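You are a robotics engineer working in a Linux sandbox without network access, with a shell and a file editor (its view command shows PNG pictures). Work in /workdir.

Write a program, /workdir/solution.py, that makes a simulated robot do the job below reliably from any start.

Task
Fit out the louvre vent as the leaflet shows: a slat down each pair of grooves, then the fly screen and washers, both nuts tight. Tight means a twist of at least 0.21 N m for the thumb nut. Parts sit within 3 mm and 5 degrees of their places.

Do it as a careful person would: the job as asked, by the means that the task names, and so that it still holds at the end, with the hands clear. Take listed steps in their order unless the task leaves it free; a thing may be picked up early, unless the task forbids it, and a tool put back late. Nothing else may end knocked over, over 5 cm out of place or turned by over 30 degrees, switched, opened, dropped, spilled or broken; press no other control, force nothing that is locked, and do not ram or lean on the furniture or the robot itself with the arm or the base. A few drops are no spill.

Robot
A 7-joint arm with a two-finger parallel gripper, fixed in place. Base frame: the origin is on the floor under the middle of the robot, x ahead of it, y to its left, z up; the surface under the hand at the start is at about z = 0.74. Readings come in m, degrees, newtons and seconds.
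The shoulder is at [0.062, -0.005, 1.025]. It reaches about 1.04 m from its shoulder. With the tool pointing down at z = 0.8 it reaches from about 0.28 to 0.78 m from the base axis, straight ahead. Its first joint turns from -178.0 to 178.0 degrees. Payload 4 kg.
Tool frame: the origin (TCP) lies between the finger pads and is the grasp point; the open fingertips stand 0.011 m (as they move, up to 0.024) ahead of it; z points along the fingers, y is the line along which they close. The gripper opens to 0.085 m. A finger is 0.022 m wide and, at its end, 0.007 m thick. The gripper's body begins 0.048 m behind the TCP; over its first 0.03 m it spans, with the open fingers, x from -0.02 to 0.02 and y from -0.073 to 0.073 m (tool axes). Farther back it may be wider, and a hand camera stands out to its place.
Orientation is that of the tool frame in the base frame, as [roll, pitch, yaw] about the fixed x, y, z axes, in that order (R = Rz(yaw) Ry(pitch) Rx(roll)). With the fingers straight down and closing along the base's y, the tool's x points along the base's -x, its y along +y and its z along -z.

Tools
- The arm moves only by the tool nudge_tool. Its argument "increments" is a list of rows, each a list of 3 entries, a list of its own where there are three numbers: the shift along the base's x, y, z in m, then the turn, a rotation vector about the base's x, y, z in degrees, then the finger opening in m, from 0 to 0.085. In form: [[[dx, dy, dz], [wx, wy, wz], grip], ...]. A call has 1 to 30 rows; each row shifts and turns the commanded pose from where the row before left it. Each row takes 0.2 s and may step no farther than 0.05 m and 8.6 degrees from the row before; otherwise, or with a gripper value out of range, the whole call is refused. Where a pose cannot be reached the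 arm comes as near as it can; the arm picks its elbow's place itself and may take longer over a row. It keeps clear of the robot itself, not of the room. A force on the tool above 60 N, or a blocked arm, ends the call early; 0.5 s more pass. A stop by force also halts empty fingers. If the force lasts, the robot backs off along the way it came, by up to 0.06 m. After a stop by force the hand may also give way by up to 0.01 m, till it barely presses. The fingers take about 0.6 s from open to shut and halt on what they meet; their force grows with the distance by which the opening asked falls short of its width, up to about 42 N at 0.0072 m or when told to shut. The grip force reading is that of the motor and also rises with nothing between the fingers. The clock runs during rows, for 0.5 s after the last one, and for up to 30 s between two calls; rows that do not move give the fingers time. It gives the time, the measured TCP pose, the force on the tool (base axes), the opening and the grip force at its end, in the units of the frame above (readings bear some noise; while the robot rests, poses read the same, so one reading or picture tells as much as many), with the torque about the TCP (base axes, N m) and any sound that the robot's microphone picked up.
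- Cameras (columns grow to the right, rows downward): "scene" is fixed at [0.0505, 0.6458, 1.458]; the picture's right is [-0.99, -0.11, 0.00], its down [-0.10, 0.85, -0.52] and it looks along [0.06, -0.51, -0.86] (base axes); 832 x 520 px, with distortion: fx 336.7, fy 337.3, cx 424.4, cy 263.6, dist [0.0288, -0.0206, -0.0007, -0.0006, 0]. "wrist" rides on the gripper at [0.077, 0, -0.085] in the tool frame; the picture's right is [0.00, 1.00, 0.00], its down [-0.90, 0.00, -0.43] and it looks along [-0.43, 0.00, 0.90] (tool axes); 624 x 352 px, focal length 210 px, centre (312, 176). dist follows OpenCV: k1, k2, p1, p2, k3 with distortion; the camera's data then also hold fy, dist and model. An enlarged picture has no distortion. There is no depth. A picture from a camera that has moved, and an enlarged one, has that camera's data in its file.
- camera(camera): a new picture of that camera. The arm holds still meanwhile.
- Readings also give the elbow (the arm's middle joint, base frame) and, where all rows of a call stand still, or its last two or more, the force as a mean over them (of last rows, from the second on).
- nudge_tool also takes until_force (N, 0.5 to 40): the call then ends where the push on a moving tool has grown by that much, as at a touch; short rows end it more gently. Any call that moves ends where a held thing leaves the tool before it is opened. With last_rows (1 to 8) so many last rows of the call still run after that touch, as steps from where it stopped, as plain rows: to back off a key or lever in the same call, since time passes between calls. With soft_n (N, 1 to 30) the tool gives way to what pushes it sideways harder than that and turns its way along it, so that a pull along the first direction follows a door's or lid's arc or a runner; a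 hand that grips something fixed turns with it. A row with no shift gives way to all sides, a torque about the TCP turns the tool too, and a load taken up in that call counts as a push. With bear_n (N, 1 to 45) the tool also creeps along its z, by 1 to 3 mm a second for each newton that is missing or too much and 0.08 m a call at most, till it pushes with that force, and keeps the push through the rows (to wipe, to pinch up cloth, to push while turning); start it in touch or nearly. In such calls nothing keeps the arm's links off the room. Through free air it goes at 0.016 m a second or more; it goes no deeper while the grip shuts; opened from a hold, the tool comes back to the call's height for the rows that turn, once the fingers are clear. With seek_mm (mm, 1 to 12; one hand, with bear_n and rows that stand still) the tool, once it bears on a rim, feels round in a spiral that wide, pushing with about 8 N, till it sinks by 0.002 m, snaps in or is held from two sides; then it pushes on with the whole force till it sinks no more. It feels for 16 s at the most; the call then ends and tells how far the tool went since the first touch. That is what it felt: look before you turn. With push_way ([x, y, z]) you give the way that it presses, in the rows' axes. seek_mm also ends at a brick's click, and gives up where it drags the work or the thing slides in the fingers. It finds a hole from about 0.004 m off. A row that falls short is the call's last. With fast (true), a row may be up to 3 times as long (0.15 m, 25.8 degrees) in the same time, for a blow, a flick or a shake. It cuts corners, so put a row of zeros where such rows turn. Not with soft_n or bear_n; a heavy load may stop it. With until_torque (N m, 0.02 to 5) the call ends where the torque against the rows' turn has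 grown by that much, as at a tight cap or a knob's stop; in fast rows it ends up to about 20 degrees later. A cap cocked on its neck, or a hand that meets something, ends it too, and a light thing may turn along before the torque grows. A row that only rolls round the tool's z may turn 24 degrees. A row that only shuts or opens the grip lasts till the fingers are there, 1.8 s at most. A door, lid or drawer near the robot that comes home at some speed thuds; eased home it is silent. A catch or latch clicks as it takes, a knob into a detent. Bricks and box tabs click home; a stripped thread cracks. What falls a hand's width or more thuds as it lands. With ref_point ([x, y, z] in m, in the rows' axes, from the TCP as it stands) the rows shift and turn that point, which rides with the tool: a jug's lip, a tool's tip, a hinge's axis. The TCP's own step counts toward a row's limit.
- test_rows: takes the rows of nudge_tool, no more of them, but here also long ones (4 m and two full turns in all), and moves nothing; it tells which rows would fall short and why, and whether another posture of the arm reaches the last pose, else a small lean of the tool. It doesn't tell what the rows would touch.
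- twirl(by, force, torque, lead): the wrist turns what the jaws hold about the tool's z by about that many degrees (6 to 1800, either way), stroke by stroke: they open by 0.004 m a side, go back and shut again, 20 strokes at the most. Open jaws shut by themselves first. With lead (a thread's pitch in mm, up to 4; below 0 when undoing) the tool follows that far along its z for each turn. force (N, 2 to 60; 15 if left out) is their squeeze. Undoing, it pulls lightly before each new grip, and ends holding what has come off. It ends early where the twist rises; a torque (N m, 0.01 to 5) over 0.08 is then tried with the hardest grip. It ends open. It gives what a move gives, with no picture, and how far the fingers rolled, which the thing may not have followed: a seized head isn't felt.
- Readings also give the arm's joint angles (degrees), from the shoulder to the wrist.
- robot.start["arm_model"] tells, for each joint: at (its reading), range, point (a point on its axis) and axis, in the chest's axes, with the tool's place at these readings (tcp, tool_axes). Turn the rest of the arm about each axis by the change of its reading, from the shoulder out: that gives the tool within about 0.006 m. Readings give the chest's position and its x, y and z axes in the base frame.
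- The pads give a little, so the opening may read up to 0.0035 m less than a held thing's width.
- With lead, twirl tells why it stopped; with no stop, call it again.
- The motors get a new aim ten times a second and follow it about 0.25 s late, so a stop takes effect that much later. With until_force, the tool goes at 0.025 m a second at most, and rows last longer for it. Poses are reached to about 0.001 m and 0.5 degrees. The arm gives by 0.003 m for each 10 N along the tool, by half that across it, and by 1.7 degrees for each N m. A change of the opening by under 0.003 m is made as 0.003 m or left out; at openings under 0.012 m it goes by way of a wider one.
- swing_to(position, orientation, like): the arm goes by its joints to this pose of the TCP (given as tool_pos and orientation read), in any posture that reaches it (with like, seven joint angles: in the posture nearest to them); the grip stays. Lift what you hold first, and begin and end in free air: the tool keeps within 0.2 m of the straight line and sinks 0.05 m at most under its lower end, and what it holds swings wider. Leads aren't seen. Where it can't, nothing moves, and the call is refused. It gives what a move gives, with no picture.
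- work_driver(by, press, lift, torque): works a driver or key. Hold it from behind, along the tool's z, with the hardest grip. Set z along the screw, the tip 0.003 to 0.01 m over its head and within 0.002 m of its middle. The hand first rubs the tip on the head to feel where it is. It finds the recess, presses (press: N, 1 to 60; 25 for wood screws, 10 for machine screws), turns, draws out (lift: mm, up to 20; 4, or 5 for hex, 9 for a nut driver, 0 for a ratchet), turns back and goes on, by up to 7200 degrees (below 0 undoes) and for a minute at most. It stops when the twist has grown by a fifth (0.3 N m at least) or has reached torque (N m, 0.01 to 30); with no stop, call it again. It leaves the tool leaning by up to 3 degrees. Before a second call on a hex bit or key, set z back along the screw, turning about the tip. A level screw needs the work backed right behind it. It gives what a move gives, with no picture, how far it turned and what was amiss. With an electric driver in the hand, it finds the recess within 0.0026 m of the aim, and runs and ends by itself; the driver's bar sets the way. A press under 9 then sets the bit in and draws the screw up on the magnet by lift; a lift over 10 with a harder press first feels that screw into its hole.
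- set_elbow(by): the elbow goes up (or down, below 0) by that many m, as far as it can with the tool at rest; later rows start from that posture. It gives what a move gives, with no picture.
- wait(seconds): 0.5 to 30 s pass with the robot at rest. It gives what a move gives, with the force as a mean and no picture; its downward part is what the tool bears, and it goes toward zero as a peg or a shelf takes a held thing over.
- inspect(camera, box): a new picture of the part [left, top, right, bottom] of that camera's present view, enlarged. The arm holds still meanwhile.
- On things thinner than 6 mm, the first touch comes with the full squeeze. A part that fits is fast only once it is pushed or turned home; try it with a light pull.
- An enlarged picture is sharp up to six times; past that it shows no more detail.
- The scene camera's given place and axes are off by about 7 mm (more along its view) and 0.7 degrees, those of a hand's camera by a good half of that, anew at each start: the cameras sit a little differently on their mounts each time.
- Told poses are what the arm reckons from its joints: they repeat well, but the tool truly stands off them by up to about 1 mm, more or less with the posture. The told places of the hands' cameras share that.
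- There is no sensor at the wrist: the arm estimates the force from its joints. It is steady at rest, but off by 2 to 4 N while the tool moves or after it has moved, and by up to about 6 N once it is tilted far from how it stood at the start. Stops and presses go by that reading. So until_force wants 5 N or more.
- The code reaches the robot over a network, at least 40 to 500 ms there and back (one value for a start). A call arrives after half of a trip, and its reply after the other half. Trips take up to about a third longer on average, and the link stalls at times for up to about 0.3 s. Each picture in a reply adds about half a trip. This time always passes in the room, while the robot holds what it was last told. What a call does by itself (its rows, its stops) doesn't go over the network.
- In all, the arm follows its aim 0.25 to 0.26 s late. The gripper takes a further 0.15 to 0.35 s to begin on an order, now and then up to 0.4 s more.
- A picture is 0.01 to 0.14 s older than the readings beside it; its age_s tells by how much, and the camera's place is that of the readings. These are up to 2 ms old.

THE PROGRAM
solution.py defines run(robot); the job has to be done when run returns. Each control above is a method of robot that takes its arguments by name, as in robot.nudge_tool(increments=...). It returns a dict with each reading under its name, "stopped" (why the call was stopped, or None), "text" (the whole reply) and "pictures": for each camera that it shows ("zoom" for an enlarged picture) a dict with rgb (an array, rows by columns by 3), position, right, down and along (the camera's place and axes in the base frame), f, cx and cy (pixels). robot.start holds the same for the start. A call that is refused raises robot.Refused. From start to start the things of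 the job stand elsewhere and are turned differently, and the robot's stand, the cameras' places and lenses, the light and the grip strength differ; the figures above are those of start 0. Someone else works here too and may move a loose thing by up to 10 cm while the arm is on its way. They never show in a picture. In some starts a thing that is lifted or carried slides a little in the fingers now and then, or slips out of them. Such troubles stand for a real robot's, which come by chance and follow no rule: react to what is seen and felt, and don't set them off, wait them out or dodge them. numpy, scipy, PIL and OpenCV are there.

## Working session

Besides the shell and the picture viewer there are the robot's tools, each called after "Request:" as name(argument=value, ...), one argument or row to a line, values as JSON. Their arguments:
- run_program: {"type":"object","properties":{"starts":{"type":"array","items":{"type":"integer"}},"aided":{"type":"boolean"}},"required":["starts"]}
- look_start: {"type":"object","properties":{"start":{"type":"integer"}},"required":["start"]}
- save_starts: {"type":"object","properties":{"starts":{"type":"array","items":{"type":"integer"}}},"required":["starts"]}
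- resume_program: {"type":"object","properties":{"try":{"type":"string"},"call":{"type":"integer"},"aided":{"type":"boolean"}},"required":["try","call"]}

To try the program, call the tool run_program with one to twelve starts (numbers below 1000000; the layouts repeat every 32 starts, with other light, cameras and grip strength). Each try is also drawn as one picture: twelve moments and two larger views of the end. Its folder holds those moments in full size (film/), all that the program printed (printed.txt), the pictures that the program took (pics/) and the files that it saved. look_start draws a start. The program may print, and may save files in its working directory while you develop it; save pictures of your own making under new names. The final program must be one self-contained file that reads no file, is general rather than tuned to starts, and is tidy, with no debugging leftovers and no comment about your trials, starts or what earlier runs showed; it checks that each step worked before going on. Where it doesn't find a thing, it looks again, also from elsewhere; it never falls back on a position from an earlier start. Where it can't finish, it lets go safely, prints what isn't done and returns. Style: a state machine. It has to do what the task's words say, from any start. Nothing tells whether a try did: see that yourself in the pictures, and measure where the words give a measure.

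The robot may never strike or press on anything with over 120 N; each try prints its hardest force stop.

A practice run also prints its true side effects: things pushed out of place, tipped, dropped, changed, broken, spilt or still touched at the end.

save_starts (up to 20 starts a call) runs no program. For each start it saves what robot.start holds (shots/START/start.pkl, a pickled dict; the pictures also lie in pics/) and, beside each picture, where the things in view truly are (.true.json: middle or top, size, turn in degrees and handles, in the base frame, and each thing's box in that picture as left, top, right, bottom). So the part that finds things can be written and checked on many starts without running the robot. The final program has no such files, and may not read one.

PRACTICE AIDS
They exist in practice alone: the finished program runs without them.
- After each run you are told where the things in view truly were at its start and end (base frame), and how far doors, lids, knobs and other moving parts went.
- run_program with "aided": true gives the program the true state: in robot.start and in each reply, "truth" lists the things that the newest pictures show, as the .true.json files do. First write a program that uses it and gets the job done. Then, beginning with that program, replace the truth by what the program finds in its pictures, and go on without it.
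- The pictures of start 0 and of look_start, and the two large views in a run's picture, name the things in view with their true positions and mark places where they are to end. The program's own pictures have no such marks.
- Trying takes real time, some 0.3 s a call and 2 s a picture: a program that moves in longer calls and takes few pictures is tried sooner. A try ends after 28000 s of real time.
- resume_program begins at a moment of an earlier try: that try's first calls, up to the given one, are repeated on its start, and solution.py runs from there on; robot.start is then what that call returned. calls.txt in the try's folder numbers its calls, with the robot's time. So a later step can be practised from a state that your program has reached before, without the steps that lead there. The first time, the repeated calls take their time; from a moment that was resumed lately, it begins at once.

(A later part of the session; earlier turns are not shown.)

```bash
cd /workdir; cat src/20_see* src/25_things* src/30_bench* src/35_slats*
```

```text
# ---------------------------------------------------------------- seeing

BRIGHT = (0.6, 0.3, 0.1)
DARK = (-0.2, -0.3, -0.5)
RED = (1.0, -0.9, 0.0)
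GREEN = (-0.5, 1.0, -0.3)
YELLOW = (0.9, 0.4, -0.7)
ANY = (0.0, 0.0, 0.0)


class View:
    """A picture of the wrist camera, with what it takes to measure in it."""

    def __init__(self, picture, mount, gap, blur=0.7):
        axes = np.transpose([picture["right"], picture["down"], picture["along"]])
        self.told = Pose(picture["position"], Rotation.from_matrix(axes).as_matrix())
        self.camera = self.told.adjusted(mount)
        self.tool = self.told * CAMERA.inverse()
        self.f = picture["f"]
        self.centre = np.array([picture["cx"], picture["cy"]]) - 0.5
        self.rgb = cv2.GaussianBlur(np.asarray(picture["rgb"], np.float32), (0, 0), blur)
        self.size = np.array(self.rgb.shape[1::-1])
        self.free = np.zeros(self.rgb.shape[:2], np.float32)
        self.free[3:-3, 3:-3] = 1
        for box in finger_boxes(gap):
            self.cover(self.tool.out(corners(box, 0.002)))
        self.level = 20 + float(np.median(self.rgb[self.free > 0])) if self.free.any() else 100.0

    def silhouette(self, points):
        """A mask of the pixels that a convex thing takes up."""
        outline = np.round(4 * np.clip(self.project(points), -7000, 7000)).astype(np.int32)
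        return cv2.fillConvexPoly(np.zeros(self.free.shape, np.uint8), cv2.convexHull(outline), 1, shift=2)

    def cover(self, points):
        """Marks what lies behind a convex thing as not seen."""
        self.free[self.silhouette(points) > 0] = 0

    def project(self, points, camera=None):
        seen = (camera or self.camera).into(points)
        return self.f * seen[..., :2] / np.maximum(seen[..., 2:], 0.005) + self.centre

    def depth(self, points):
        return self.camera.into(points)[..., 2]

    def colours(self, points):
        """The colour at each point, and whether the point is in sight."""
        pixels = self.project(points)
        return sample(self.rgb, pixels), (sample(self.free, pixels) > 0.99) & (self.depth(points) > 0.02)


def redness(rgb):
    return np.log(rgb + 8) @ np.float32([1, -2, 1])


def sample(image, pixels):
    """An image's values at any array of (column, row) places."""
    flat = np.clip(pixels, -9, 9000).astype(np.float32).reshape(-1, pixels.shape[-2], 2)
    values = cv2.remap(image, flat, None, cv2.INTER_LINEAR)
    return values.reshape(pixels.shape[:-1] + image.shape[2:])


class Outline:
    """Points on a thing's edges. Each has the way along its edge (the thing lies to the left),
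    the colour by which the thing stands out there, and the side face that drops (or rises) from it."""

    def __init__(self, points, ways, colour, drop=(0, 0, 0)):
        self.points = np.array(points, float)
        self.ways, self.colour, self.drop = (np.broadcast_to(np.array(a, float), self.points.shape)
                                             for a in (ways, colour, drop))

    def __add__(self, other):
        return Outline(*(np.vstack([getattr(self, a), getattr(other, a)])
                         for a in ("points", "ways", "colour", "drop")))

    @staticmethod
    def line(a, b, colour, drop=0.0, step=0.004, margin=0.003):
        a, b = (np.r_[p, 0.0][:3] for p in (a, b))
        length = np.linalg.norm(b - a)
        spots = np.linspace(margin, length - margin, max(2, round(length / step)))
        return Outline(a + np.outer(spots, unit(b - a)), unit(b - a), colour, (0, 0, -drop))

    @staticmethod
    def rectangle(half, colour, drop=0.0, centre=(0, 0), hole=False):
        ring = np.array([[-1, -1], [1, -1], [1, 1], [-1, 1]]) * half + centre
        ring = ring[::-1] if hole else ring
        sides = [Outline.line(ring[i - 1], ring[i], colour, drop) for i in range(4)]
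        return sum(sides[1:], sides[0])

    @staticmethod
    def circle(radius, colour, drop=0.0, centre=(0, 0, 0), hole=False, sides=48):
        """A circle, or with few sides a polygon that has a side square to the x axis."""
        angles = np.radians(np.arange(48) * 7.5 + 3.75 * (sides < 48))
        facing = np.round(angles * sides / (2 * np.pi)) * 2 * np.pi / sides
        out, normal = (np.c_[np.cos(a), np.sin(a), 0 * a] for a in (angles, facing))
        out *= radius * np.cos(np.pi / sides) / np.cos(angles - facing)[:, None]
        return Outline(out + centre, np.cross(UP, normal) * (-1 if hole else 1), colour, (0, 0, -drop))


def plan_grid(centre, height, half, cell):
    steps = cell * np.arange(-int(half / cell), int(half / cell) + 1)
    x, y = np.meshgrid(centre[0] + steps, centre[1] + steps)
    return np.dstack([x, y, np.full_like(x, height)])


def search(views, outline, centre, reach, yaws=(0,), cell=0.004, count=1):
    """The best places for an outline that lies level, at the height of `centre` and within reach
    of it: (score up to 1, pose), best first."""
    rim = int(np.linalg.norm(outline.points, axis=1).max() / cell) + 2
    plane = plan_grid(centre, centre[2], reach + rim * cell, cell)
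    slopes, seen = np.zeros((2,) + plane.shape[:2], np.float32), np.zeros(plane.shape[:2], np.float32)
    for view in views:
        rgb, visible = view.colours(plane)
        shade = cv2.GaussianBlur(rgb @ np.float32(outline.colour[0]) / view.level, (0, 0), 0.8)
        slope = np.array(np.gradient(shade)[::-1])
        visible = cv2.erode(visible.astype(np.float32), np.ones((5, 5)))
        slopes += visible * slope / (np.hypot(*slope) + 0.03)
        seen += visible
    layers = [*(slopes / np.maximum(seen, 1)), (seen == 0).astype(np.float32)]
    best, best_yaw = np.zeros(seen.shape), np.zeros(seen.shape)
    for yaw in yaws:
        spots = np.round(outline.points @ turn("z", yaw).T / cell).astype(int) + rim
        weights = (np.cross(UP, outline.ways) @ turn("z", yaw).T + UP) / len(spots)
        sums = []
        for layer, weight in zip(layers, weights.T):
            kernel = np.zeros((2 * rim + 1,) * 2, np.float32)
            np.add.at(kernel, (spots[:, 1], spots[:, 0]), weight)
            sums.append(cv2.filter2D(layer, -1, kernel, borderType=cv2.BORDER_CONSTANT))
        score = (sums[0] + sums[1]) / np.sqrt(np.maximum(1 - sums[2], 0.4))
        best_yaw[score > best] = yaw
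        best = np.maximum(best, score)
    best[np.linalg.norm(plane - centre, axis=2) > reach] = 0
    peaks = np.flatnonzero((best == cv2.dilate(best, np.ones((7, 7)))) & (best > 0.1))
    peaks = peaks[np.argsort(-best.flat[peaks])][:count]
    return [(best.flat[i], Pose.flat(*plane.reshape(-1, 3)[i], best_yaw.flat[i])) for i in peaks]


def find_edges(view, camera, outline, pose, reach):
    """Looks across each point of an outline for its edge, up to `reach` mm or a few pixels away.
    Gives the points in sight, those with an edge, the edges' pixels and the ways across them."""
    points = pose.out(outline.points)
    pixels = view.project(points, camera)
    along = unit(view.project(points + 1e-4 * outline.ways @ pose.R.T, camera) - pixels + 1e-12)
    inward = np.c_[along[:, 1], -along[:, 0]]
    flank = np.sum((pixels - view.project(points + outline.drop @ pose.R.T, camera)) * inward, 1)
    depth = camera.into(points)[:, 2]
    radius = np.clip(reach * 1e-3 * view.f / np.maximum(depth, 0.05), 2.5, 60)[:, None]
    offsets = np.arange(-np.ceil(radius.max()) - 4, np.ceil(radius.max()) + 4.1, 0.5)
    lines = pixels[:, None] + offsets[:, None] * inward[:, None]
    clear = sample(view.free, lines) > 0.99
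    rgb = sum(sample(view.rgb, lines + side * along[:, None]) for side in (-1.2, 0, 1.2))
    change = np.gradient(rgb, axis=1) * (4 / 3 / view.level)
    rise = np.einsum("nkc,nc->nk", change, outline.colour)
    either = (flank > 4) | ~outline.colour.any(1)       # a lit side face may outshine the top
    rise[either] = 0.6 * np.linalg.norm(change[either], axis=2)
    trend = np.minimum(np.roll(rise, 6, 1), np.roll(rise, -6, 1))
    rise = (rise - np.maximum(trend, 0)) * clear
    peak = np.argmax(rise * np.exp(-(offsets / radius) ** 2) * (abs(offsets) <= radius), 1)
    strength = rise[np.arange(len(rise)), peak]
    weight = np.clip(rise - 0.5 * strength[:, None], 0, None) * (abs(offsets - offsets[peak, None]) <= 2)
    offset = (weight @ offsets) / (weight.sum(1) + 1e-9)
    distinct = np.where(outline.drop[:, 2] > 0, flank < -4, (flank < 0.4) | (flank > 4))
    in_sight = distinct & (depth > 0.02) & clear[:, abs(offsets) <= 3].all(1)
    return in_sight, in_sight & (strength > 0.03), pixels + offset[:, None] * inward, inward


class Fit:
    """An outline laid onto pictures. `loose` tells how far the pose may be off (mm, degrees, in
    its own axes). With `mount`, the camera's seat on the hand is fitted too, starting from that.
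    `support` is the share of the points in sight that found their edge, `count` their number."""

    MOUNT_LOOSE = np.array([4.0, 4.0, 4.0, 0.5, 0.5, 0.5])

    def __init__(self, views, outline, pose, loose, reach, mount=None):
        loose = np.r_[loose, self.MOUNT_LOOSE * (mount is not None)]
        free = np.flatnonzero(loose)
        x = np.r_[np.zeros(6), np.zeros(6) if mount is None else mount]

        def cameras(x):
            return [view.camera if mount is None else view.told.adjusted(x[6:]) for view in views]

        def misses(x):
            points = pose.adjusted(x).out(outline.points)
            return np.concatenate([np.sum((view.project(points, camera) - edge) * inward, 1)[found]
                                   for view, camera, (_, found, edge, inward) in zip(views, cameras(x), edges)])

        scale = max(view.f / max(view.depth(pose.p), 0.1) for view in views) * 1e-3
        for span in reach * np.array([1, 0.7, 0.45, 0.25, 0.12, 0.06]):
            edges = [find_edges(view, camera, outline, pose.adjusted(x), span)
                     for view, camera in zip(views, cameras(x))]
            for _ in range(4):
                miss = misses(x)
                slope = np.array([misses(x + 0.01 * np.eye(12)[i]) - miss for i in free]).T * 100 * loose[free]
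                weight = 1 / (1 + (miss / max(0.4, span * scale / 4)) ** 2)
                known = slope.T @ (slope * weight[:, None]) + np.eye(len(free))
                x[free] -= loose[free] * np.linalg.solve(known, slope.T @ (weight * miss) + x[free] / loose[free])
        self.pose, self.mount = pose.adjusted(x), x[6:]
        self.count = int(np.sum(abs(misses(x)) < max(1.0, 0.25 * scale)))
        self.support = self.count / max(1, sum(in_sight.sum() for in_sight, *_ in edges))
        self.doubt = np.zeros(12)
        self.doubt[free] = loose[free] * np.sqrt(np.diag(np.linalg.inv(known)))
        note("fit", x[:6], "sup", self.support, self.count, "doubt", self.doubt[:6], fit=(views, outline, self.pose))  #dev


def best_fit(views, outline, poses, loose, reach):
    """The fit that finds most edges, of those begun at several poses."""
    return max((Fit(views, outline, pose, loose, reach) for pose in poses), key=lambda fit: fit.count)
# ---------------------------------------------------------------- the things' outlines

def vent_outline():
    """The top face: its rim, its opening and the grooves' mouths."""
    u, v = VENT_INNER
    edges = [((u, v), (u, -v)), ((-u, -v), (-u, v))]
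    left = []
    for start, end in zip(GROOVE_U + 0.0073, np.r_[GROOVE_U[1:] - 0.0073, u]):
        left += [((start - 0.008, GROOVE_END), (start, GROOVE_END)), ((start, GROOVE_END), (start, v)),
                 ((start, v), (end, v))]
    edges += left + [((b[0], -b[1]), (a[0], -a[1])) for a, b in left]
    return sum((Outline.line(a, b, BRIGHT, VENT_HEIGHT) for a, b in edges),
               Outline.rectangle(VENT_OUTER, BRIGHT, VENT_HEIGHT))


def screen_outline():
    outline = Outline.rectangle((SCREEN_HALF,) * 2, GREEN, SCREEN_THICK)
    for side in (1, -1):
        outline += Outline.rectangle((0.107, 0.0475), GREEN, SCREEN_THICK, (0, side * 0.0555), hole=True)
    return outline


def slat_outline(drop=0.0):
    """The slat's upper edge face; x runs along the slat and z up its width."""
    x, y = SLAT_HALF, SLAT_THICK / 2
    outline = Outline.line((-x, -y), (x, -y), RED, drop) + Outline.line((x, y), (-x, y), RED, drop)
    for side in (1, -1):
        outline += Outline.line((side * x, -side * y), (side * x, side * y), RED, drop, 0.0006, 0.0015)
    return outline


def leaflet_outline():
    """The leaflet's lower edge, along y, and the foot of its sides."""
    rise = 0.10 * np.array([np.sin(np.radians(LEAFLET_LEAN)), 0, np.cos(np.radians(LEAFLET_LEAN))])
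    left, right = np.array([0, LEAFLET_HALF, 0]), np.array([0, -LEAFLET_HALF, 0])
    return (Outline.line(left, right, BRIGHT) + Outline.line(right, right + rise, BRIGHT)
            + Outline.line(left + rise, left, BRIGHT))


VENT, SCREEN, SLAT, LEAFLET = vent_outline(), screen_outline(), slat_outline(), leaflet_outline()
SLAT_ASLANT = slat_outline(SLAT_WIDE)          # for views that also show its faces
SLAT_BROW = Outline.line((0.09, SLAT_THICK / 2), (-0.09, SLAT_THICK / 2), RED)     # shows against the dark when seated
STUD_TIP = Outline.circle(0.002, ANY)
LEVEL = (10, 10, 0, 0, 0, 4)                   # a thing that lies level may be off in plan only
VENT_RIM = Outline.rectangle(VENT_OUTER, BRIGHT, VENT_HEIGHT)
SCREEN_HOLES = (Outline.circle(0.00375, BRIGHT, centre=(0, STUD_V[0], 0), hole=True)
                + Outline.circle(0.00375, BRIGHT, centre=(0, STUD_V[1], 0), hole=True))


class Ring:
    """A kind of part that goes onto a stud. Its pose is that of the middle of its top face."""

    def __init__(self, name, radius, sides, hole, head, boss, colour, squeeze, rest):
        self.name, self.radius = name, radius
        self.head = head                       # the height of the part that is gripped
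        self.height = head + boss[1]           # with the boss under it
        self.pitch = 360 / sides               # it looks the same when turned by this
        self.squeeze = squeeze                 # the opening asked of the jaws
        self.rest = rest                       # its top over the vent, when it has been set on the stud
        self.opening = 2 * radius + 0.014
        self.disc = Outline.circle(radius - 0.0002, colour)
        rim = Outline.circle(radius, ANY, head, sides=sides) + Outline.circle(radius, ANY, -head, -head * UP, sides=sides)
        self.outline = rim + Outline.circle(hole, ANY, hole=True)
        self.faces = [(self.outline, self.height, Pose([0, 0, 0]))]     # each with its height and the ring's pose in it
        if boss[1]:
            under = rim + Outline.circle(boss[0], ANY, boss[1], boss[1] * UP) + Outline.circle(hole, ANY, 0, boss[1] * UP, True)
            self.faces.append((under, head, Pose(-head * UP, turn("x", 180))))
        self.box = np.array([[-radius, -radius, -self.height], [radius, radius, 0]])
        self.body = np.vstack([self.disc.points, self.disc.points - head * UP, [[0, 0, 0]]])

    def turns(self, pose):
        """The poses from which a fit finds how the sides stand."""
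        return [pose * Pose.flat(0, 0, 0, yaw) for yaw in (0, -10, 10)[:1 + 2 * (self.pitch > 10)]]

    def resting(self, view, point, floor, sink):
        """The pose of a ring that shows at a point, either way up or on its rim, on a floor
        whose height is known to `sink` mm; or None."""
        ray, fits = point - view.camera.p, []

        def at(height):
            return point + ray * (floor + height - point[2]) / ray[2]

        for outline, height, ring in self.faces:
            starts = [(pose, (5, 5, sink, 0, 0, self.pitch // 10 * 3)) for pose in self.turns(Pose(at(height)))]
            starts += [(Pose(at(self.radius), turn("ZY", [yaw, 90])) * Pose(self.head / 2 * UP), (sink, 5, 5, 15, 0, 0))
                       for yaw in bearing(-ray) + np.arange(-75, 76, 30)]
            fits += [(Fit([view], outline, pose, loose, 6), ring) for pose, loose in starts]
        fits = [(fit, ring) for fit, ring in fits if fit.pose.R[:, 2] @ unit(ray) < -0.15]      # edge-on, any line would do
        fit, ring = max(fits, key=lambda found: found[0].count * found[0].support)
        note("ring", self.name, fit.support, fit.count, (fit.pose * ring).p, (fit.pose * ring).R[:, 2])  #dev
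        return fit.pose * ring if fit.support > 0.65 and fit.count > 40 else None


WASHER = Ring("washer", 0.011, 48, 0.0035, 0.008, (0, 0), DARK, squeeze=0.018, rest=0.016)
NUT = Ring("nut", 0.015, 12, 0.0033, 0.011, (0.008, 0.005), YELLOW, squeeze=0.0, rest=0.038)
NUT_HOME = 0.032                               # the nut's top over the vent, when run down
NUT_TORQUE = 0.3
# ---------------------------------------------------------------- what stands on the bench

def grid(low, high, step=0.006):
    """Points that fill a box."""
    axes = [np.linspace(a, b, 1 + int(np.ceil((b - a) / step))) for a, b in zip(low, high)]
    return np.stack(np.meshgrid(*axes), -1).reshape(-1, 3)


def vent_body():
    (u, v), (inner_u, inner_v) = VENT_OUTER, VENT_INNER
    top = grid((-u, -v, 0), (u, v, 0))
    rim = Outline.rectangle(VENT_OUTER, ANY).points
    return np.vstack([top[(abs(top[:, 0]) > inner_u) | (abs(top[:, 1]) > inner_v)],
                      Outline.rectangle(VENT_INNER, ANY).points, rim - 0.02 * UP, rim - 0.04 * UP]
                     + [grid((-0.003, v - 0.003, 0), (0.003, v + 0.003, STUD_HEIGHT)) for v in STUD_V])


def rack_body():
    """From the table under its middle, with x along the slats."""
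    x, y = RACK_HALF
    rail = grid((RAIL_SPAN[0], -y, RACK_FLOOR), (RAIL_SPAN[1], y, RAIL_HEIGHT), 0.01)
    return np.vstack([grid((-x, -y, RACK_FLOOR), (x, y, RACK_FLOOR), 0.009), rail, rail * [-1, 1, 1]])


VENT_BODY, RACK_BODY = vent_body(), rack_body()
VENT_BOX = np.array([[-VENT_OUTER[0], -VENT_OUTER[1], -VENT_HEIGHT], [*VENT_OUTER, 0]])
SLAT_BOX = np.array([[-SLAT_HALF, -SLAT_THICK / 2, -SLAT_WIDE], [SLAT_HALF, SLAT_THICK / 2, 0]])
SLAT_BODY, SLAT_CORNERS = grid(*SLAT_BOX), corners(SLAT_BOX)
SLAT_FACE = Pose([0, SLAT_THICK / 2, -SLAT_WIDE / 2], turn("x", -90))      # the middle of a face, z out of it
SLAT_FACE_BOX = np.array([[-SLAT_HALF, -SLAT_WIDE / 2, -SLAT_THICK], [SLAT_HALF, SLAT_WIDE / 2, 0]])
SCREEN_BOX = np.array([[-SCREEN_HALF, -SCREEN_HALF, -SCREEN_THICK], [SCREEN_HALF, SCREEN_HALF, 0]])
SCREEN_BARS = [np.array([[x0, y0, -SCREEN_THICK], [x1, y1, 0.0]]) for x0, y0, x1, y1 in [
    (-0.125, -0.125, 0.125, -0.103), (-0.125, 0.103, 0.125, 0.125), (-0.125, -0.008, 0.125, 0.008),
    (-0.125, -0.125, -0.107, 0.125), (0.107, -0.125, 0.125, 0.125)]]
HANDLE_BOX = np.array([[-HANDLE_HALF[0], -HANDLE_HALF[1], 0], [*HANDLE_HALF, HANDLE_HEIGHT]])
SCREEN_BODY = np.vstack([grid(low * [1, 1, 0], high) for low, high in SCREEN_BARS] + [grid(*HANDLE_BOX)])
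LEAFLET_BODY = grid((0, -LEAFLET_HALF, 0), (0, LEAFLET_HALF, LEAFLET_LENGTH), 0.012) @ turn("y", LEAFLET_LEAN).T


class Bench:
    """The things found so far, as points that the hand keeps clear of."""

    def __init__(self, shoulder):
        self.table = TABLE_Z
        ring = Outline.circle(0.05, ANY).points[::3] + shoulder
        self.bodies = {"robot": np.vstack([ring + z * UP for z in np.arange(-0.28, 0.06, 0.02)])}

    def put(self, name, pose, body):
        self.bodies[name] = pose.out(body)

    def remove(self, prefix):
        self.bodies = {name: body for name, body in self.bodies.items() if not name.startswith(prefix)}

    def named(self, prefix):
        return [body for name, body in self.bodies.items() if name.startswith(prefix)]

    def points(self, *ignored):
        return np.vstack([body for name, body in self.bodies.items() if name not in ignored])

    def clearance(self, pose, boxes, points, table=True):
        """How far boxes that ride with a pose stay from the points and, if asked, the table."""
        local = pose.into(points).astype(np.float32)
        local = local[((local > boxes.min((0, 1)) - 0.05) & (local < boxes.max((0, 1)) + 0.05)).all(1)]
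        middle, half = boxes.mean(1), (boxes[:, 1] - boxes[:, 0]) / 2
        outside = np.maximum(abs(local[:, None] - middle.astype(np.float32)) - half.astype(np.float32), 0)
        nearest = np.sqrt(np.min(np.einsum("nbk,nbk->nb", outside, outside), initial=0.05 ** 2))
        lowest = np.min(pose.out(middle)[:, 2] - half @ abs(pose.R[2]))
        return min(nearest, lowest - self.table) if table else nearest
# ---------------------------------------------------------------- finding slats

def racked_slats(views, middle):
    """The slats that stand upright in the rack, whose upper edges are at the height of `middle`."""
    slats = []
    for _, pose in search(views, SLAT, middle, 0.2, np.arange(-90, 90, 1.5), 0.002, count=40):
        if all(abs(slat.into(pose.p)[1]) > 0.02 for slat in slats):
            fit = Fit(views, SLAT_ASLANT, pose, (10, 10, 3, 0, 2, 4), 2.5)
            ends = fit.pose.out([[SLAT_HALF, 0, 0], [-SLAT_HALF, 0, 0]])
            if fit.support > 0.75 and fit.doubt[0] < 2 and abs(ends[:, 2] - middle[2]).max() < 0.0025:
                slat = Pose.flat(*fit.pose.p[:2], middle[2], fit.pose.yaw)
                if RedPatches(views).shares(slat, SLAT_BOX * [1, 1, 0.5])[1] < 0.2:
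                    slats.append(slat)
                    note('racked', fit.pose.p, ends[:, 2], fit.support, fit.doubt[:6])  #dev
    return slats


class RedPatches:
    """The red in some views that no known slat accounts for. A pixel counts up to 1 if it is such red,
    down to -1 if it is not red, and 0 if it tells nothing."""

    def __init__(self, views, known=(), vent=None):
        self.views, self.maps = views, []
        for view in views:
            red = redness(view.rgb)
            votes = np.clip((red - np.median(red) - 0.19) / 0.08, -1, 1) * view.free
            for points in known:
                np.minimum(votes, 0, out=votes, where=cv2.dilate(view.silhouette(points), np.ones((3, 3))) > 0)
            if vent:                           # it may hide part of a slat
                np.maximum(votes, -0.3, out=votes, where=view.silhouette(vent.out(corners(VENT_BOX))) > 0)
            self.maps.append(votes)

    def densest(self, centre, reach):
        """Where most of the red is, at the height of `centre`, and about how many slats' worth."""
        plane = plan_grid(centre, centre[2], reach, 0.005)
        seen = sum(view.colours(plane)[1] for view in self.views)
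        red = sum(sample(np.maximum(votes, 0), view.project(plane)) * view.colours(plane)[1]
                  for view, votes in zip(self.views, self.maps))
        near = cv2.GaussianBlur(np.float32((red / np.maximum(seen, 1)) ** 2), (0, 0), 12)
        return plane.reshape(-1, 3)[near.argmax()], near.max() / 0.3

    def shares(self, slat, box=SLAT_BOX):
        """How much of a slat's silhouettes is such red, and how much is not red at all."""
        votes = np.concatenate([votes[view.silhouette(slat.out(corners(box))) > 0]
                                for view, votes in zip(self.views, self.maps)] + [[0]])
        return np.mean(votes > 0.5), np.mean(votes < -0.5)

    def stray_slat(self, near, table):
        """A slat in any pose near a place, whose silhouettes cover most of the red; or None."""

        def pose(x):
            return Pose(x[:3], turn("ZYX", x[3:])) * Pose(SLAT_WIDE / 2 * UP)

        def cost(x):
            points = pose(x).out(SLAT_CORNERS)
            masks = [view.silhouette(points) for view in self.views]
            return (1e6 * max(0.0, table - points[:, 2].min())
                    - sum(cv2.mean(votes, mask)[0] * cv2.countNonZero(mask) for votes, mask in zip(self.maps, masks)))

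        bounds = [(near[0] - 0.08, near[0] + 0.08), (near[1] - 0.08, near[1] + 0.08), (table, table + 0.09),
                  (-120, 120), (-40, 40), (-120, 120)]
        best = min((differential_evolution(cost, bounds, popsize=8, maxiter=80, tol=0.002, recombination=0.9,
                                           seed=seed, polish=False) for seed in range(4)), key=lambda found: found.fun)
        red, other = self.shares(pose(best.x))
        note("stray", best.x, best.fun, red, other)  #dev
        return pose(best.x) if red > 0.15 and other < 0.15 else None
```

```bash
cd /workdir; cat src/40_move* src/50_plan*
```

```text
# ---------------------------------------------------------------- moving and looking

class Setback(Exception):
    """A step did not go as planned."""


class Arm:
    """The robot's controls, and its latest readings."""

    def __init__(self, robot):
        self.robot = robot
        self.kin = Kinematics(robot.start)
        self.bench = Bench(self.kin.shoulder)
        self.mount = np.zeros(6)
        self.load = None                       # the held thing: its pose in the tool's axes, and its box
        self.offsets = [np.zeros(6)]           # of the tool's readings from the places told with the pictures
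        self.read(robot.start)
        self.grip = min(self.gap, 0.085)
        self.wide = self.view(robot.start["pictures"]["wrist"])

    def read(self, reply):
        self.reading = Pose(reply["tool_pos"], turn("xyz", reply["orientation"]))
        offset = np.median(self.offsets, 0)
        self.pose = Pose(self.reading.p + offset[:3], from_rotvec(offset[3:]) @ self.reading.R)
        self.joints = np.array(reply["joint angles"])
        self.gap = reply["finger_gap"]
        self.force = np.array(reply["contact_force"])
        self.stopped = reply["stopped"]
        if self.load and (self.gap < self.grip + 0.0005 or "left the tool" in (self.stopped or "")):
            self.load = None
            raise Setback("the part slipped out of the fingers")
        return not self.stopped

    # -- short straight moves; each tells whether it ran to its end

    def step(self, shift, spin=(0, 0, 0), stride=0.012, **options):
        count = int(max(1, np.ceil(np.linalg.norm(shift) / stride), np.ceil(np.linalg.norm(spin) / 5)))
        row = [(np.array(shift) / count).tolist(), (np.array(spin) / count).tolist(), float(self.grip)]
        return all(self.read(self.robot.nudge_tool(increments=[row] * min(30, count - done), **options))
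                   for done in range(0, count, 30))

    def move(self, goal, share=1.0, **options):
        shift, spin = goal.p - self.pose.p, rotvec(goal.R @ self.pose.R.T)
        return self.step(share * shift, share * spin, **options) and self.is_at(goal)

    def is_at(self, goal):
        return np.linalg.norm(goal.p - self.pose.p) < 0.005 and np.linalg.norm(rotvec(goal.R @ self.pose.R.T)) < 3

    def settle(self, goal, within=0.0003, point=(0, 0, 0)):
        """Works off what friction leaves of a move, until a point of the tool is where it should be."""
        for _ in range(6):
            if (np.linalg.norm(goal.out(point) - self.pose.out(point)) < within
                    and np.linalg.norm(rotvec(goal.R @ self.pose.R.T)) < within * 800):
                break
            if not self.move(goal, 0.6):
                return False
        return True

    def bear_down(self, force):
        """Presses down on what is under the tool, and goes on pressing."""
        rows = [[[0, 0, 0], [0, 0, 0], float(self.grip)]] * 15
        return self.read(self.robot.nudge_tool(increments=rows, bear_n=force, push_way=[0, 0, -1]))

    def jaws(self, opening):
        self.grip = opening
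        self.step((0, 0, 0))
        if abs(self.gap - opening) > 0.0015:
            self.read(self.robot.wait(seconds=0.5))

    def release(self, opening):
        self.load = None
        self.jaws(opening)

    @property
    def held(self):
        """Where the held thing is."""
        return self.pose * self.load[0]

    def hold(self, pose, box=None):
        """Notes where the held thing is found to be."""
        self.load = (self.pose.inverse() * pose, self.load[1] if box is None else box)

    def carrying(self, pose):
        """The tool's pose that puts the held thing at a pose."""
        return pose * self.load[0].inverse()

    # -- long moves

    def clearance(self, pose, points):
        """Room round the hand and its load at a pose."""
        room = self.bench.clearance(pose, hand_boxes(self.gap), points)
        if self.load:
            room = min(room, self.bench.clearance(pose * self.load[0], self.load[1][None], points))
        return room

    def detours(self, goal):
        """Rows of poses toward a goal: straight, then ever higher, and nearer to or farther from the robot."""
        first, last = (Rotation.from_matrix(pose.R * [1, -1, -1]).as_euler("ZXY", degrees=True)
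                       for pose in (self.pose, goal))
        change = wrap(last - first)
        for lift, out in [(0, 0), (0.03, 0), (0.03, 0.04), (0.07, 0), (0.07, 0.06), (0.07, -0.06), (0.13, 0),
                          (0.13, 0.09), (0.13, -0.1), (0.2, 0), (0.2, -0.15), (0.3, -0.1)]:
            for swept in (change + [full, 0, 0] for full in (0, -360, 360) if abs(change[0] + full) < 420):
                shares = np.linspace(0, 1, 4 + int(np.abs(swept).max() / 25 + np.linalg.norm(goal.p - self.pose.p) / 0.2))
                if lift:
                    shares = np.r_[0, np.linspace(0.03, 0.97, len(shares)), 1]
                poses = []
                for share in shares[1:-1]:
                    p = self.pose.p + share * (goal.p - self.pose.p) + lift * UP
                    poses.append(Pose(p + out * np.sin(np.pi * share) * along_bearing(self.kin.azimuth(p)),
                                      turn("ZXY", first + share * swept) * [1, -1, -1]))
                yield [self.pose, *poses, goal]

    def smoothest(self, poses, beyond):
        """The postures through a row of poses that turn the joints least and end well, with their cost."""
        ways, costs = [[self.joints]], np.zeros(1)
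        for pose in poses:
            q, slack = self.kin.choices(pose, *(beyond if pose is poses[-1] else ()))
            jump = np.abs(q[:, None] - [way[-1] for way in ways])
            total = np.where(jump.max(2) < 60, costs + 0.02 * jump.sum(2), np.inf)
            ways = [ways[i] + [posture] for i, posture in zip(total.argmin(1), q)]
            costs = np.where(slack > 2, total.min(1) + 0.3 * np.maximum(8 - slack, 0), np.inf)
        costs -= self.kin.merit(slack)
        return costs.min(), ways[costs.argmin()]

    def direct_ways(self, goal, *beyond):
        """Rows of poses and their postures that keep the hand more or less as it is, the smoothest first."""
        ways = [(*self.smoothest(poses[1:], beyond), poses) for poses in self.detours(goal)]
        return [(poses, way) for cost, way, poses in sorted(ways, key=lambda way: way[0]) if np.isfinite(cost)]

    def winding_ways(self, goal, *beyond):
        """Rows in which each joint turns evenly while the arm rears up, for a wrist that has to turn over."""
        last, slack = self.kin.posture(goal, *beyond)
        shares = np.linspace(0, 1, 6 + int(np.abs(last - self.joints).max() / 30))
        for rear in (10, 20, 30, 45) if slack > 2 else ():
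            way = self.joints + np.outer(shares, last - self.joints)
            way[1:-1, [1, 3]] -= rear * np.array([1, 0.5])
            yield [*map(self.kin.tool, way[:-1]), goal], way

    def route(self, goal, ways):
        """The stops along the first of some ways on which the hand and its load have room, or None."""
        points = self.bench.points()
        rooms = [self.clearance(pose, points) for pose in (self.pose, goal)]

        def is_clear(a, b):
            return np.abs(b - a).max() < 60 and all(
                self.clearance(self.kin.tool(q), points)
                > min(0.025, *(room - 0.004 + 0.0004 * np.abs(q - end).max() for end, room in zip((way[0], way[-1]), rooms)))
                for q in np.linspace(a, b, 3 + int(np.abs(b - a).max() / 3))[1:])

        for poses, way in ways:
            if all(map(is_clear, way, way[1:])):
                stops = [0]
                for i in range(1, len(way) - 1):
                    if not is_clear(way[stops[-1]], way[i + 1]):
                        stops.append(i)
                return [(poses[i], way[i]) for i in stops[1:] + [-1]]
        return None

    def travel(self, goal, *beyond):
        """Goes through free air to a pose, in a posture that also suits the poses beyond it."""
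        route = self.route(goal, itertools.chain(self.direct_ways(goal, *beyond), self.winding_ways(goal, *beyond)))
        if not route:
            raise Setback("no clear way to the next place")
        self.follow(route)

    def follow(self, route):
        for pose, q in route:
            self.swing(pose, q)
        note("travel", pose.p, "q", np.round(q).astype(int), "legs", len(route), "off", int(abs(self.joints - q).max()))  #dev

    def swing(self, goal, posture):
        angles = Rotation.from_matrix(goal.R).as_euler("xyz", degrees=True)
        try:
            arrived = self.read(self.robot.swing_to(position=goal.p.tolist(), orientation=angles.tolist(),
                                                    like=posture.tolist()))
        except self.robot.Refused:
            note("swing refused", self.joints, posture)  #dev
            arrived = self.move(goal, stride=0.025)
        if not (arrived and self.is_at(goal)):
            raise Setback("a move was cut short")

    # -- pictures

    def view_from(self, point, distance, heading, tilt=0.0):
        """The tool's pose from which a point shows above the fingers, `tilt` degrees off straight down."""
        axes = hand_axes(heading, CAMERA_LEAN + tilt - 14)
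        return Pose(point - distance * hand_axes(heading, tilt)[:, 2] - axes @ CAMERA.p, axes)

    def can_stand(self, pose):
        return self.kin.posture(pose)[1] > 8 and self.clearance(pose, self.bench.points()) > 0.03

    def try_look(self, pose):
        route = self.can_stand(pose) and self.route(pose, self.direct_ways(pose))
        if not route:
            return None
        self.follow(route)
        return self.look()

    def look_at(self, point, distance, *headings):
        """Goes to where the camera looks down on a point as nearly as it can, and takes a picture."""
        outward = self.kin.azimuth(point)
        for tilt, heading in itertools.product((0, 10, -10, 20, -20, 30), (*headings, outward)):
            view = self.try_look(self.view_from(point, distance, heading, tilt))
            if view:
                return view
        raise Setback("no place to look from")

    def look_round(self, point, distance):
        """Pictures of a point from the left, from the right, from this side and from as far over as may be."""
        views, outward = [], self.kin.azimuth(point)
        for choices in ([(-75, 25), (-55, 28), (-35, 32)], [(0, -12), (0, 0), (0, 10), (0, 18)],
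                        [(0, 32), (0, 22), (0, -25)], [(75, 25), (55, 28), (35, 32)]):
            tries = (self.try_look(self.view_from(point, distance, outward + turned, tilt)) for turned, tilt in choices)
            views += itertools.islice(filter(None, tries), 1)
        return views or [self.look_at(point, distance)]

    def view(self, picture, blur=0.7):
        """Takes in a picture. All places are reckoned as the pictures tell them, the tool's too."""
        view = View(picture, self.mount, self.gap, blur)
        self.pose = view.tool
        self.offsets.append(np.r_[self.pose.p - self.reading.p, rotvec(self.pose.R @ self.reading.R.T)])
        note("view", view=view)  #dev
        return view

    def look(self, blur=0.7):
        return self.view(self.robot.camera(camera="wrist")["pictures"]["wrist"], blur)

    def zoom(self, point, times=6.0):
        """An enlarged picture round a point."""
        half = self.wide.size / times / 2
        middle = np.clip(self.wide.project(point, (self.pose * CAMERA).adjusted(self.mount)), half, self.wide.size - half)
        box = np.round([*(middle - half), *(middle + half)]).astype(int).tolist()
        return self.view(self.robot.inspect(camera="wrist", box=box)["pictures"]["zoom"])
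# ---------------------------------------------------------------- choosing grips

SLAT_OPENING = 0.022
SLAT_RELEASE = 0.013
SLAT_SPAN = 0.066                              # the opening for a grip across its width
SLAT_BITES = (0.022, 0.016)                    # how far the pads reach over a slat's edge
SLAT_LIFT = 0.08
SLAT_END = np.array([SLAT_HALF - 0.008, 0, 0])
SLAT_STAND = 0.1325                            # u of the middle of the flats at the vent's ends
SLAT_PRESS = 16
SLAT_LAID = 0.113                              # u of the middle of a fallen slat that is laid on the vent
SLAT_STIRRED = 0.0004                          # a held slat whose end shows this far off has moved
SLAT_SEATED = 0.0575                           # its lower edge down the groove, when home


def in_groove(vent, groove, side, depth, along=0.0):
    """A slat with its x toward `side` of v and its lower edge `depth` down a pair of grooves."""
    mouth = Pose([GROOVE_U[groove], 0, 0], turn("y", -GROOVE_TILT) @ turn("z", 90 * side))
    return vent * mouth * Pose([along, 0, SLAT_WIDE - depth])


def way_into_groove(vent, groove, side):
    """A slat clear over the studs, then just over the mouths, then well down the grooves."""
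    over = in_groove(vent, groove, side, -0.012)
    return over.shifted(0.035 * UP), over, in_groove(vent, groove, side, 0.03)


def standing(vent, u, side):
    """A slat that stands almost upright on the vent's face."""
    return vent * Pose([u, 0, 0.0005], turn("y", -10) @ turn("z", 90 * side)) * Pose(SLAT_WIDE * UP)


def slat_grip(lean, offset, bite):
    """The tool's pose in a slat's axes. Leaning along the slat takes the wrist off the robot's body."""
    axes = hand_axes(0, lean)
    return Pose([-offset, 0, fingertip(0) * -axes[2, 2] + 0.011 * abs(axes[2, 0]) - bite], axes)


def release_depth(bench, vent, groove, side, grip):
    """How deep the hand can take a slat, or 0 if that is not deep enough."""
    points = bench.points()
    return next((depth for depth in np.arange(0.036, 0.019, -0.002) if bench.clearance(
        in_groove(vent, groove, side, depth) * grip, hand_boxes(SLAT_RELEASE), points) > 0.002), 0)


def canted(cant, bite):
    """Jaws that meet a slat `cant` degrees askew turn it as they shut. Gives where it will be in them,
    in its present axes, and the opening that takes it in."""
    gap = (SLAT_THICK + bite * np.sin(np.radians(abs(cant)))) / np.cos(np.radians(cant))
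    side = np.array([0, np.sign(cant) / 2, 0])
    return Pose(SLAT_THICK * side, turn("x", cant)) * Pose(-gap * side), max(SLAT_OPENING, gap + 0.01)


def ways_round(slat):
    """The poses that stand for the same slat, with neither long edge that points down as the upper one."""
    poses = (slat * Pose(-SLAT_WIDE / 2 * UP, turn("xz", angles)) * Pose(SLAT_WIDE / 2 * UP)
             for angles in itertools.product((0, 180), repeat=2))
    return [pose for pose in poses if pose.R[2, 2] > -0.2]


def face_take(arm, slat, grip, bite, points):
    """The least canted way to get the jaws over a slat's upper edge: (cant, posture, slack), or None."""
    tilt = np.degrees(np.arccos(np.clip(slat.R[2, 2], -1, 1)))
    righting = [cant * -np.sign(slat.R[2, 1]) for cant in range(20, 61, 5) if cant < tilt]
    for cant in [0, 4, -4, 8, -8, 12, -12] + righting:
        seat, opening = canted(cant, bite)
        way = [slat * seat * Pose(back * UP) * grip for back in (0, 0.015, 0.03, 0.06)]
        q, slack = arm.kin.posture(way[0], way[-1], way[0].shifted(SLAT_LIFT * UP))
        if slack > 8 and all(arm.bench.clearance(tool, hand_boxes(opening), points) > 0.002 for tool in way):
            return cant, q, slack
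    return None


def plan_slat(arm, vent, groove, slats):
    """Which of some slats goes into a groove and how it is held by its faces, or None."""
    best, plan, points = -np.inf, None, arm.bench.points()
    for lean, offset, bite in itertools.product(range(20, 61, 5), (0.0, 0.02, 0.04, 0.06), SLAT_BITES):
        if offset > 0.002 * (lean - 20):       # the slat's far end has to stay in the picture
            continue
        grip = slat_grip(lean, offset, bite)
        for side in (1, -1):
            put, put_slack = arm.kin.posture(*(pose * grip for pose in way_into_groove(vent, groove, side)))
            depth = put_slack > 4 and release_depth(arm.bench, vent, groove, side, grip)
            base = min(put_slack, 16) + 1500 * min(depth, 0.026) + 700 * bite - 60 * offset - 0.1 * lean
            for name in slats if depth and base + 16 > best else ():
                for slat in ways_round(slats[name]):
                    take = face_take(arm, slat, grip, bite, points)
                    if take:
                        cant, q, slack = take
                        merit = base + min(slack, 16) - 8 * abs(cant) ** 0.5 - 0.02 * np.abs(put - q).sum()
                        if merit > best:
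                            seat, opening = canted(cant, bite)
                            best, plan = merit, SimpleNamespace(name=name, slat=slat, seat=seat, opening=opening,
                                                                grip=grip, groove=groove, side=side)
                            plan.dev = (lean, offset, bite, cant, depth, slack, np.abs(put - q).max())  #dev
    return plan


def laid_out(vent, heading):
    """The upper face of a slat that lies across the far end of the vent, with room under its near edge."""
    return vent * Pose.flat(SLAT_LAID, 0, SLAT_THICK, heading)


def plan_edge_grip(arm, vent, slats):
    """How one of some slats that lie more or less flat is held across its width, or None."""
    kin, bench = arm.kin, arm.bench
    best, plan = -np.inf, None
    for name, slat in slats.items():
        points = bench.points(name)
        face = max((slat * Pose.flat(0, 0, 0, yaw) * SLAT_FACE for yaw in (0, 180)), key=lambda face: face.R[2, 2])
        if face.p[2] < bench.table + SLAT_THICK + 0.003:
            face = Pose.flat(*face.p[:2], bench.table + SLAT_THICK, face.yaw)
        for flip, lean, bite, offset in itertools.product((0, 180), (0, 12, 25), (0.011, 0.008, 0.0052),
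                                                          np.arange(-0.1, 0.101, 0.005)):
            merit = 2000 * bite - 0.5 * lean - 200 * abs(offset)
            axes = hand_axes(0, lean)
            grip = Pose([offset, 0, fingertip(SLAT_WIDE) * -axes[2, 2] + 0.011 * abs(axes[2, 0]) - bite], axes)
            start = face * Pose.flat(0, 0, 0, flip)
            way = [start * Pose(back * UP) * grip for back in (0, 0.02, 0.06)]
            if (merit + 16 > best and bench.clearance(way[0], hand_boxes(SLAT_WIDE), points) > 0.0005
                    and all(bench.clearance(tool, hand_boxes(SLAT_SPAN), points) > 0.0025 for tool in way)):
                q, slack = kin.posture(*way, way[0].shifted(SLAT_LIFT * UP))
                for heading in (90, -90) if slack > 8 else ():
                    laid = laid_out(vent, heading) * grip
                    put, put_slack = kin.posture(laid.shifted(0.06 * UP), laid)
                    total = merit + min(slack, put_slack, 16) - 0.02 * np.abs(put - q).sum()
                    if put_slack > 6 and total > best:
                        best, plan = total, SimpleNamespace(name=name, face=start, grip=grip, heading=heading)
                        plan.dev = (lean, bite, offset, slack, put_slack)  #dev
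    return plan


def ring_grip(kind, lean):
    """The tool's pose in a ring's axes, with the pads' lowest corner just over the ring's underside."""
    axes = hand_axes(0, lean)
    corner = axes @ [-0.011 * np.sign(lean), 0, fingertip(2 * kind.radius)]
    inset = -np.sign(lean) * max(0.005, 0.011 - 0.0004 * abs(lean))
    return Pose([inset, 0, 0.002 - kind.height] - corner, axes)


def on_stud(vent, stud, height, heading=0.0):
    return Pose.flat(*vent.out([0, STUD_V[stud], height]), heading)


def plan_ring(arm, vent, kind, name, ring, stud):
    """The ring's pose with a side toward each pad, the tool's pose in its axes, and its heading on the stud."""
    kin, bench = arm.kin, arm.bench
    hand, points = hand_boxes(kind.opening), bench.points(name)
    for lean in (0, 8, -8, 16, 24, -16, 32):
        grip, takes, puts = ring_grip(kind, lean), [], []
        for turned in np.arange(0, 360, max(kind.pitch, 15)):
            pose = ring * Pose.flat(0, 0, 0, turned)
            way = [(pose * grip).shifted(rise * UP) for rise in (0.09, 0.04, 0.02, 0)]
            slack = kin.posture(*way)[1]
            room = min(bench.clearance(tool, hand, points, table=False) for tool in way) if slack > 6 else 0
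            if room > 0.005:
                takes.append((min(slack, 25) + 1500 * min(room, 0.025) - 0.03 * abs(wrap(pose.yaw - kin.azimuth(ring.p))), pose))
        for heading in vent.yaw + np.array([-90, 90]) * np.sign(STUD_V[stud]):
            if kin.posture(*(on_stud(vent, stud, h, heading) * grip for h in (0.09, kind.rest)))[1] > 8:
                puts.append(heading)
        if takes and puts:
            return max(takes, key=lambda take: take[0])[1], grip, puts[0]
    raise Setback(f"the hand has no room round the {kind.name}")


def plan_righting(arm, vent, kind, name, ring):
    """The tool's poses that take a toppled ring across its width, and that set it down beside the vent,
    nearly a quarter turn closer to right side up."""
    middle, tip = ring.out(-kind.head / 2 * UP), fingertip(2 * kind.radius)
    depth = min(0.009, middle[2] - ring.out(kind.body)[:, 2].min() - 0.002)     # of the pads' lowest corner
    hand, points = hand_boxes(kind.opening), arm.bench.points(name)

    def slack(tool, room):
        way = tool.shifted(0.06 * UP), tool
        return arm.kin.posture(*way)[1] if all(arm.bench.clearance(pose, hand, points, False) > room for pose in way) else 0

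    if ring.R[2, 2] < -0.7:
        swings, ways = (80,), list(itertools.product(ring.yaw + np.arange(0, 360, kind.pitch), (1, -1)))
    else:
        swings, ways = (70, 55, 40), [(bearing(ring.R[:, 2]), 1), (bearing(-ring.R[:, 2]), -1)]
    for swing, lean, (heading, sense) in itertools.product(swings, range(-20, 61, 10), ways):
        axes, last = hand_axes(heading, lean), lean + sense * swing
        inset = depth / np.abs(axes[2]).sum()
        grip = Pose([np.sign(lean) * (0.011 - inset), 0, inset - tip])
        take = Pose(middle, axes) * grip
        if -20 <= last <= 60 and slack(take, 0.002) > 8:
            sunk = -np.min(grip.out([[-0.011, 0, tip], [0.011, 0, tip]]) @ hand_axes(0, last)[2])
            spots = vent.out([[u, v, max(kind.radius, sunk) + 0.003 - VENT_HEIGHT]
                              for u in (-0.04, 0.03, 0.1) for v in (-0.25, -0.32)])
            put = max((Pose(spot, hand_axes(arm.kin.azimuth(spot) + turned, last)) * grip
                       for spot in spots for turned in (0, 45, -45, 90, -90)), key=lambda put: slack(put, 0.02))
            if slack(put, 0.02) > 8:
                return take, put
    raise Setback(f"the hand has no room to right the {kind.name}")
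```

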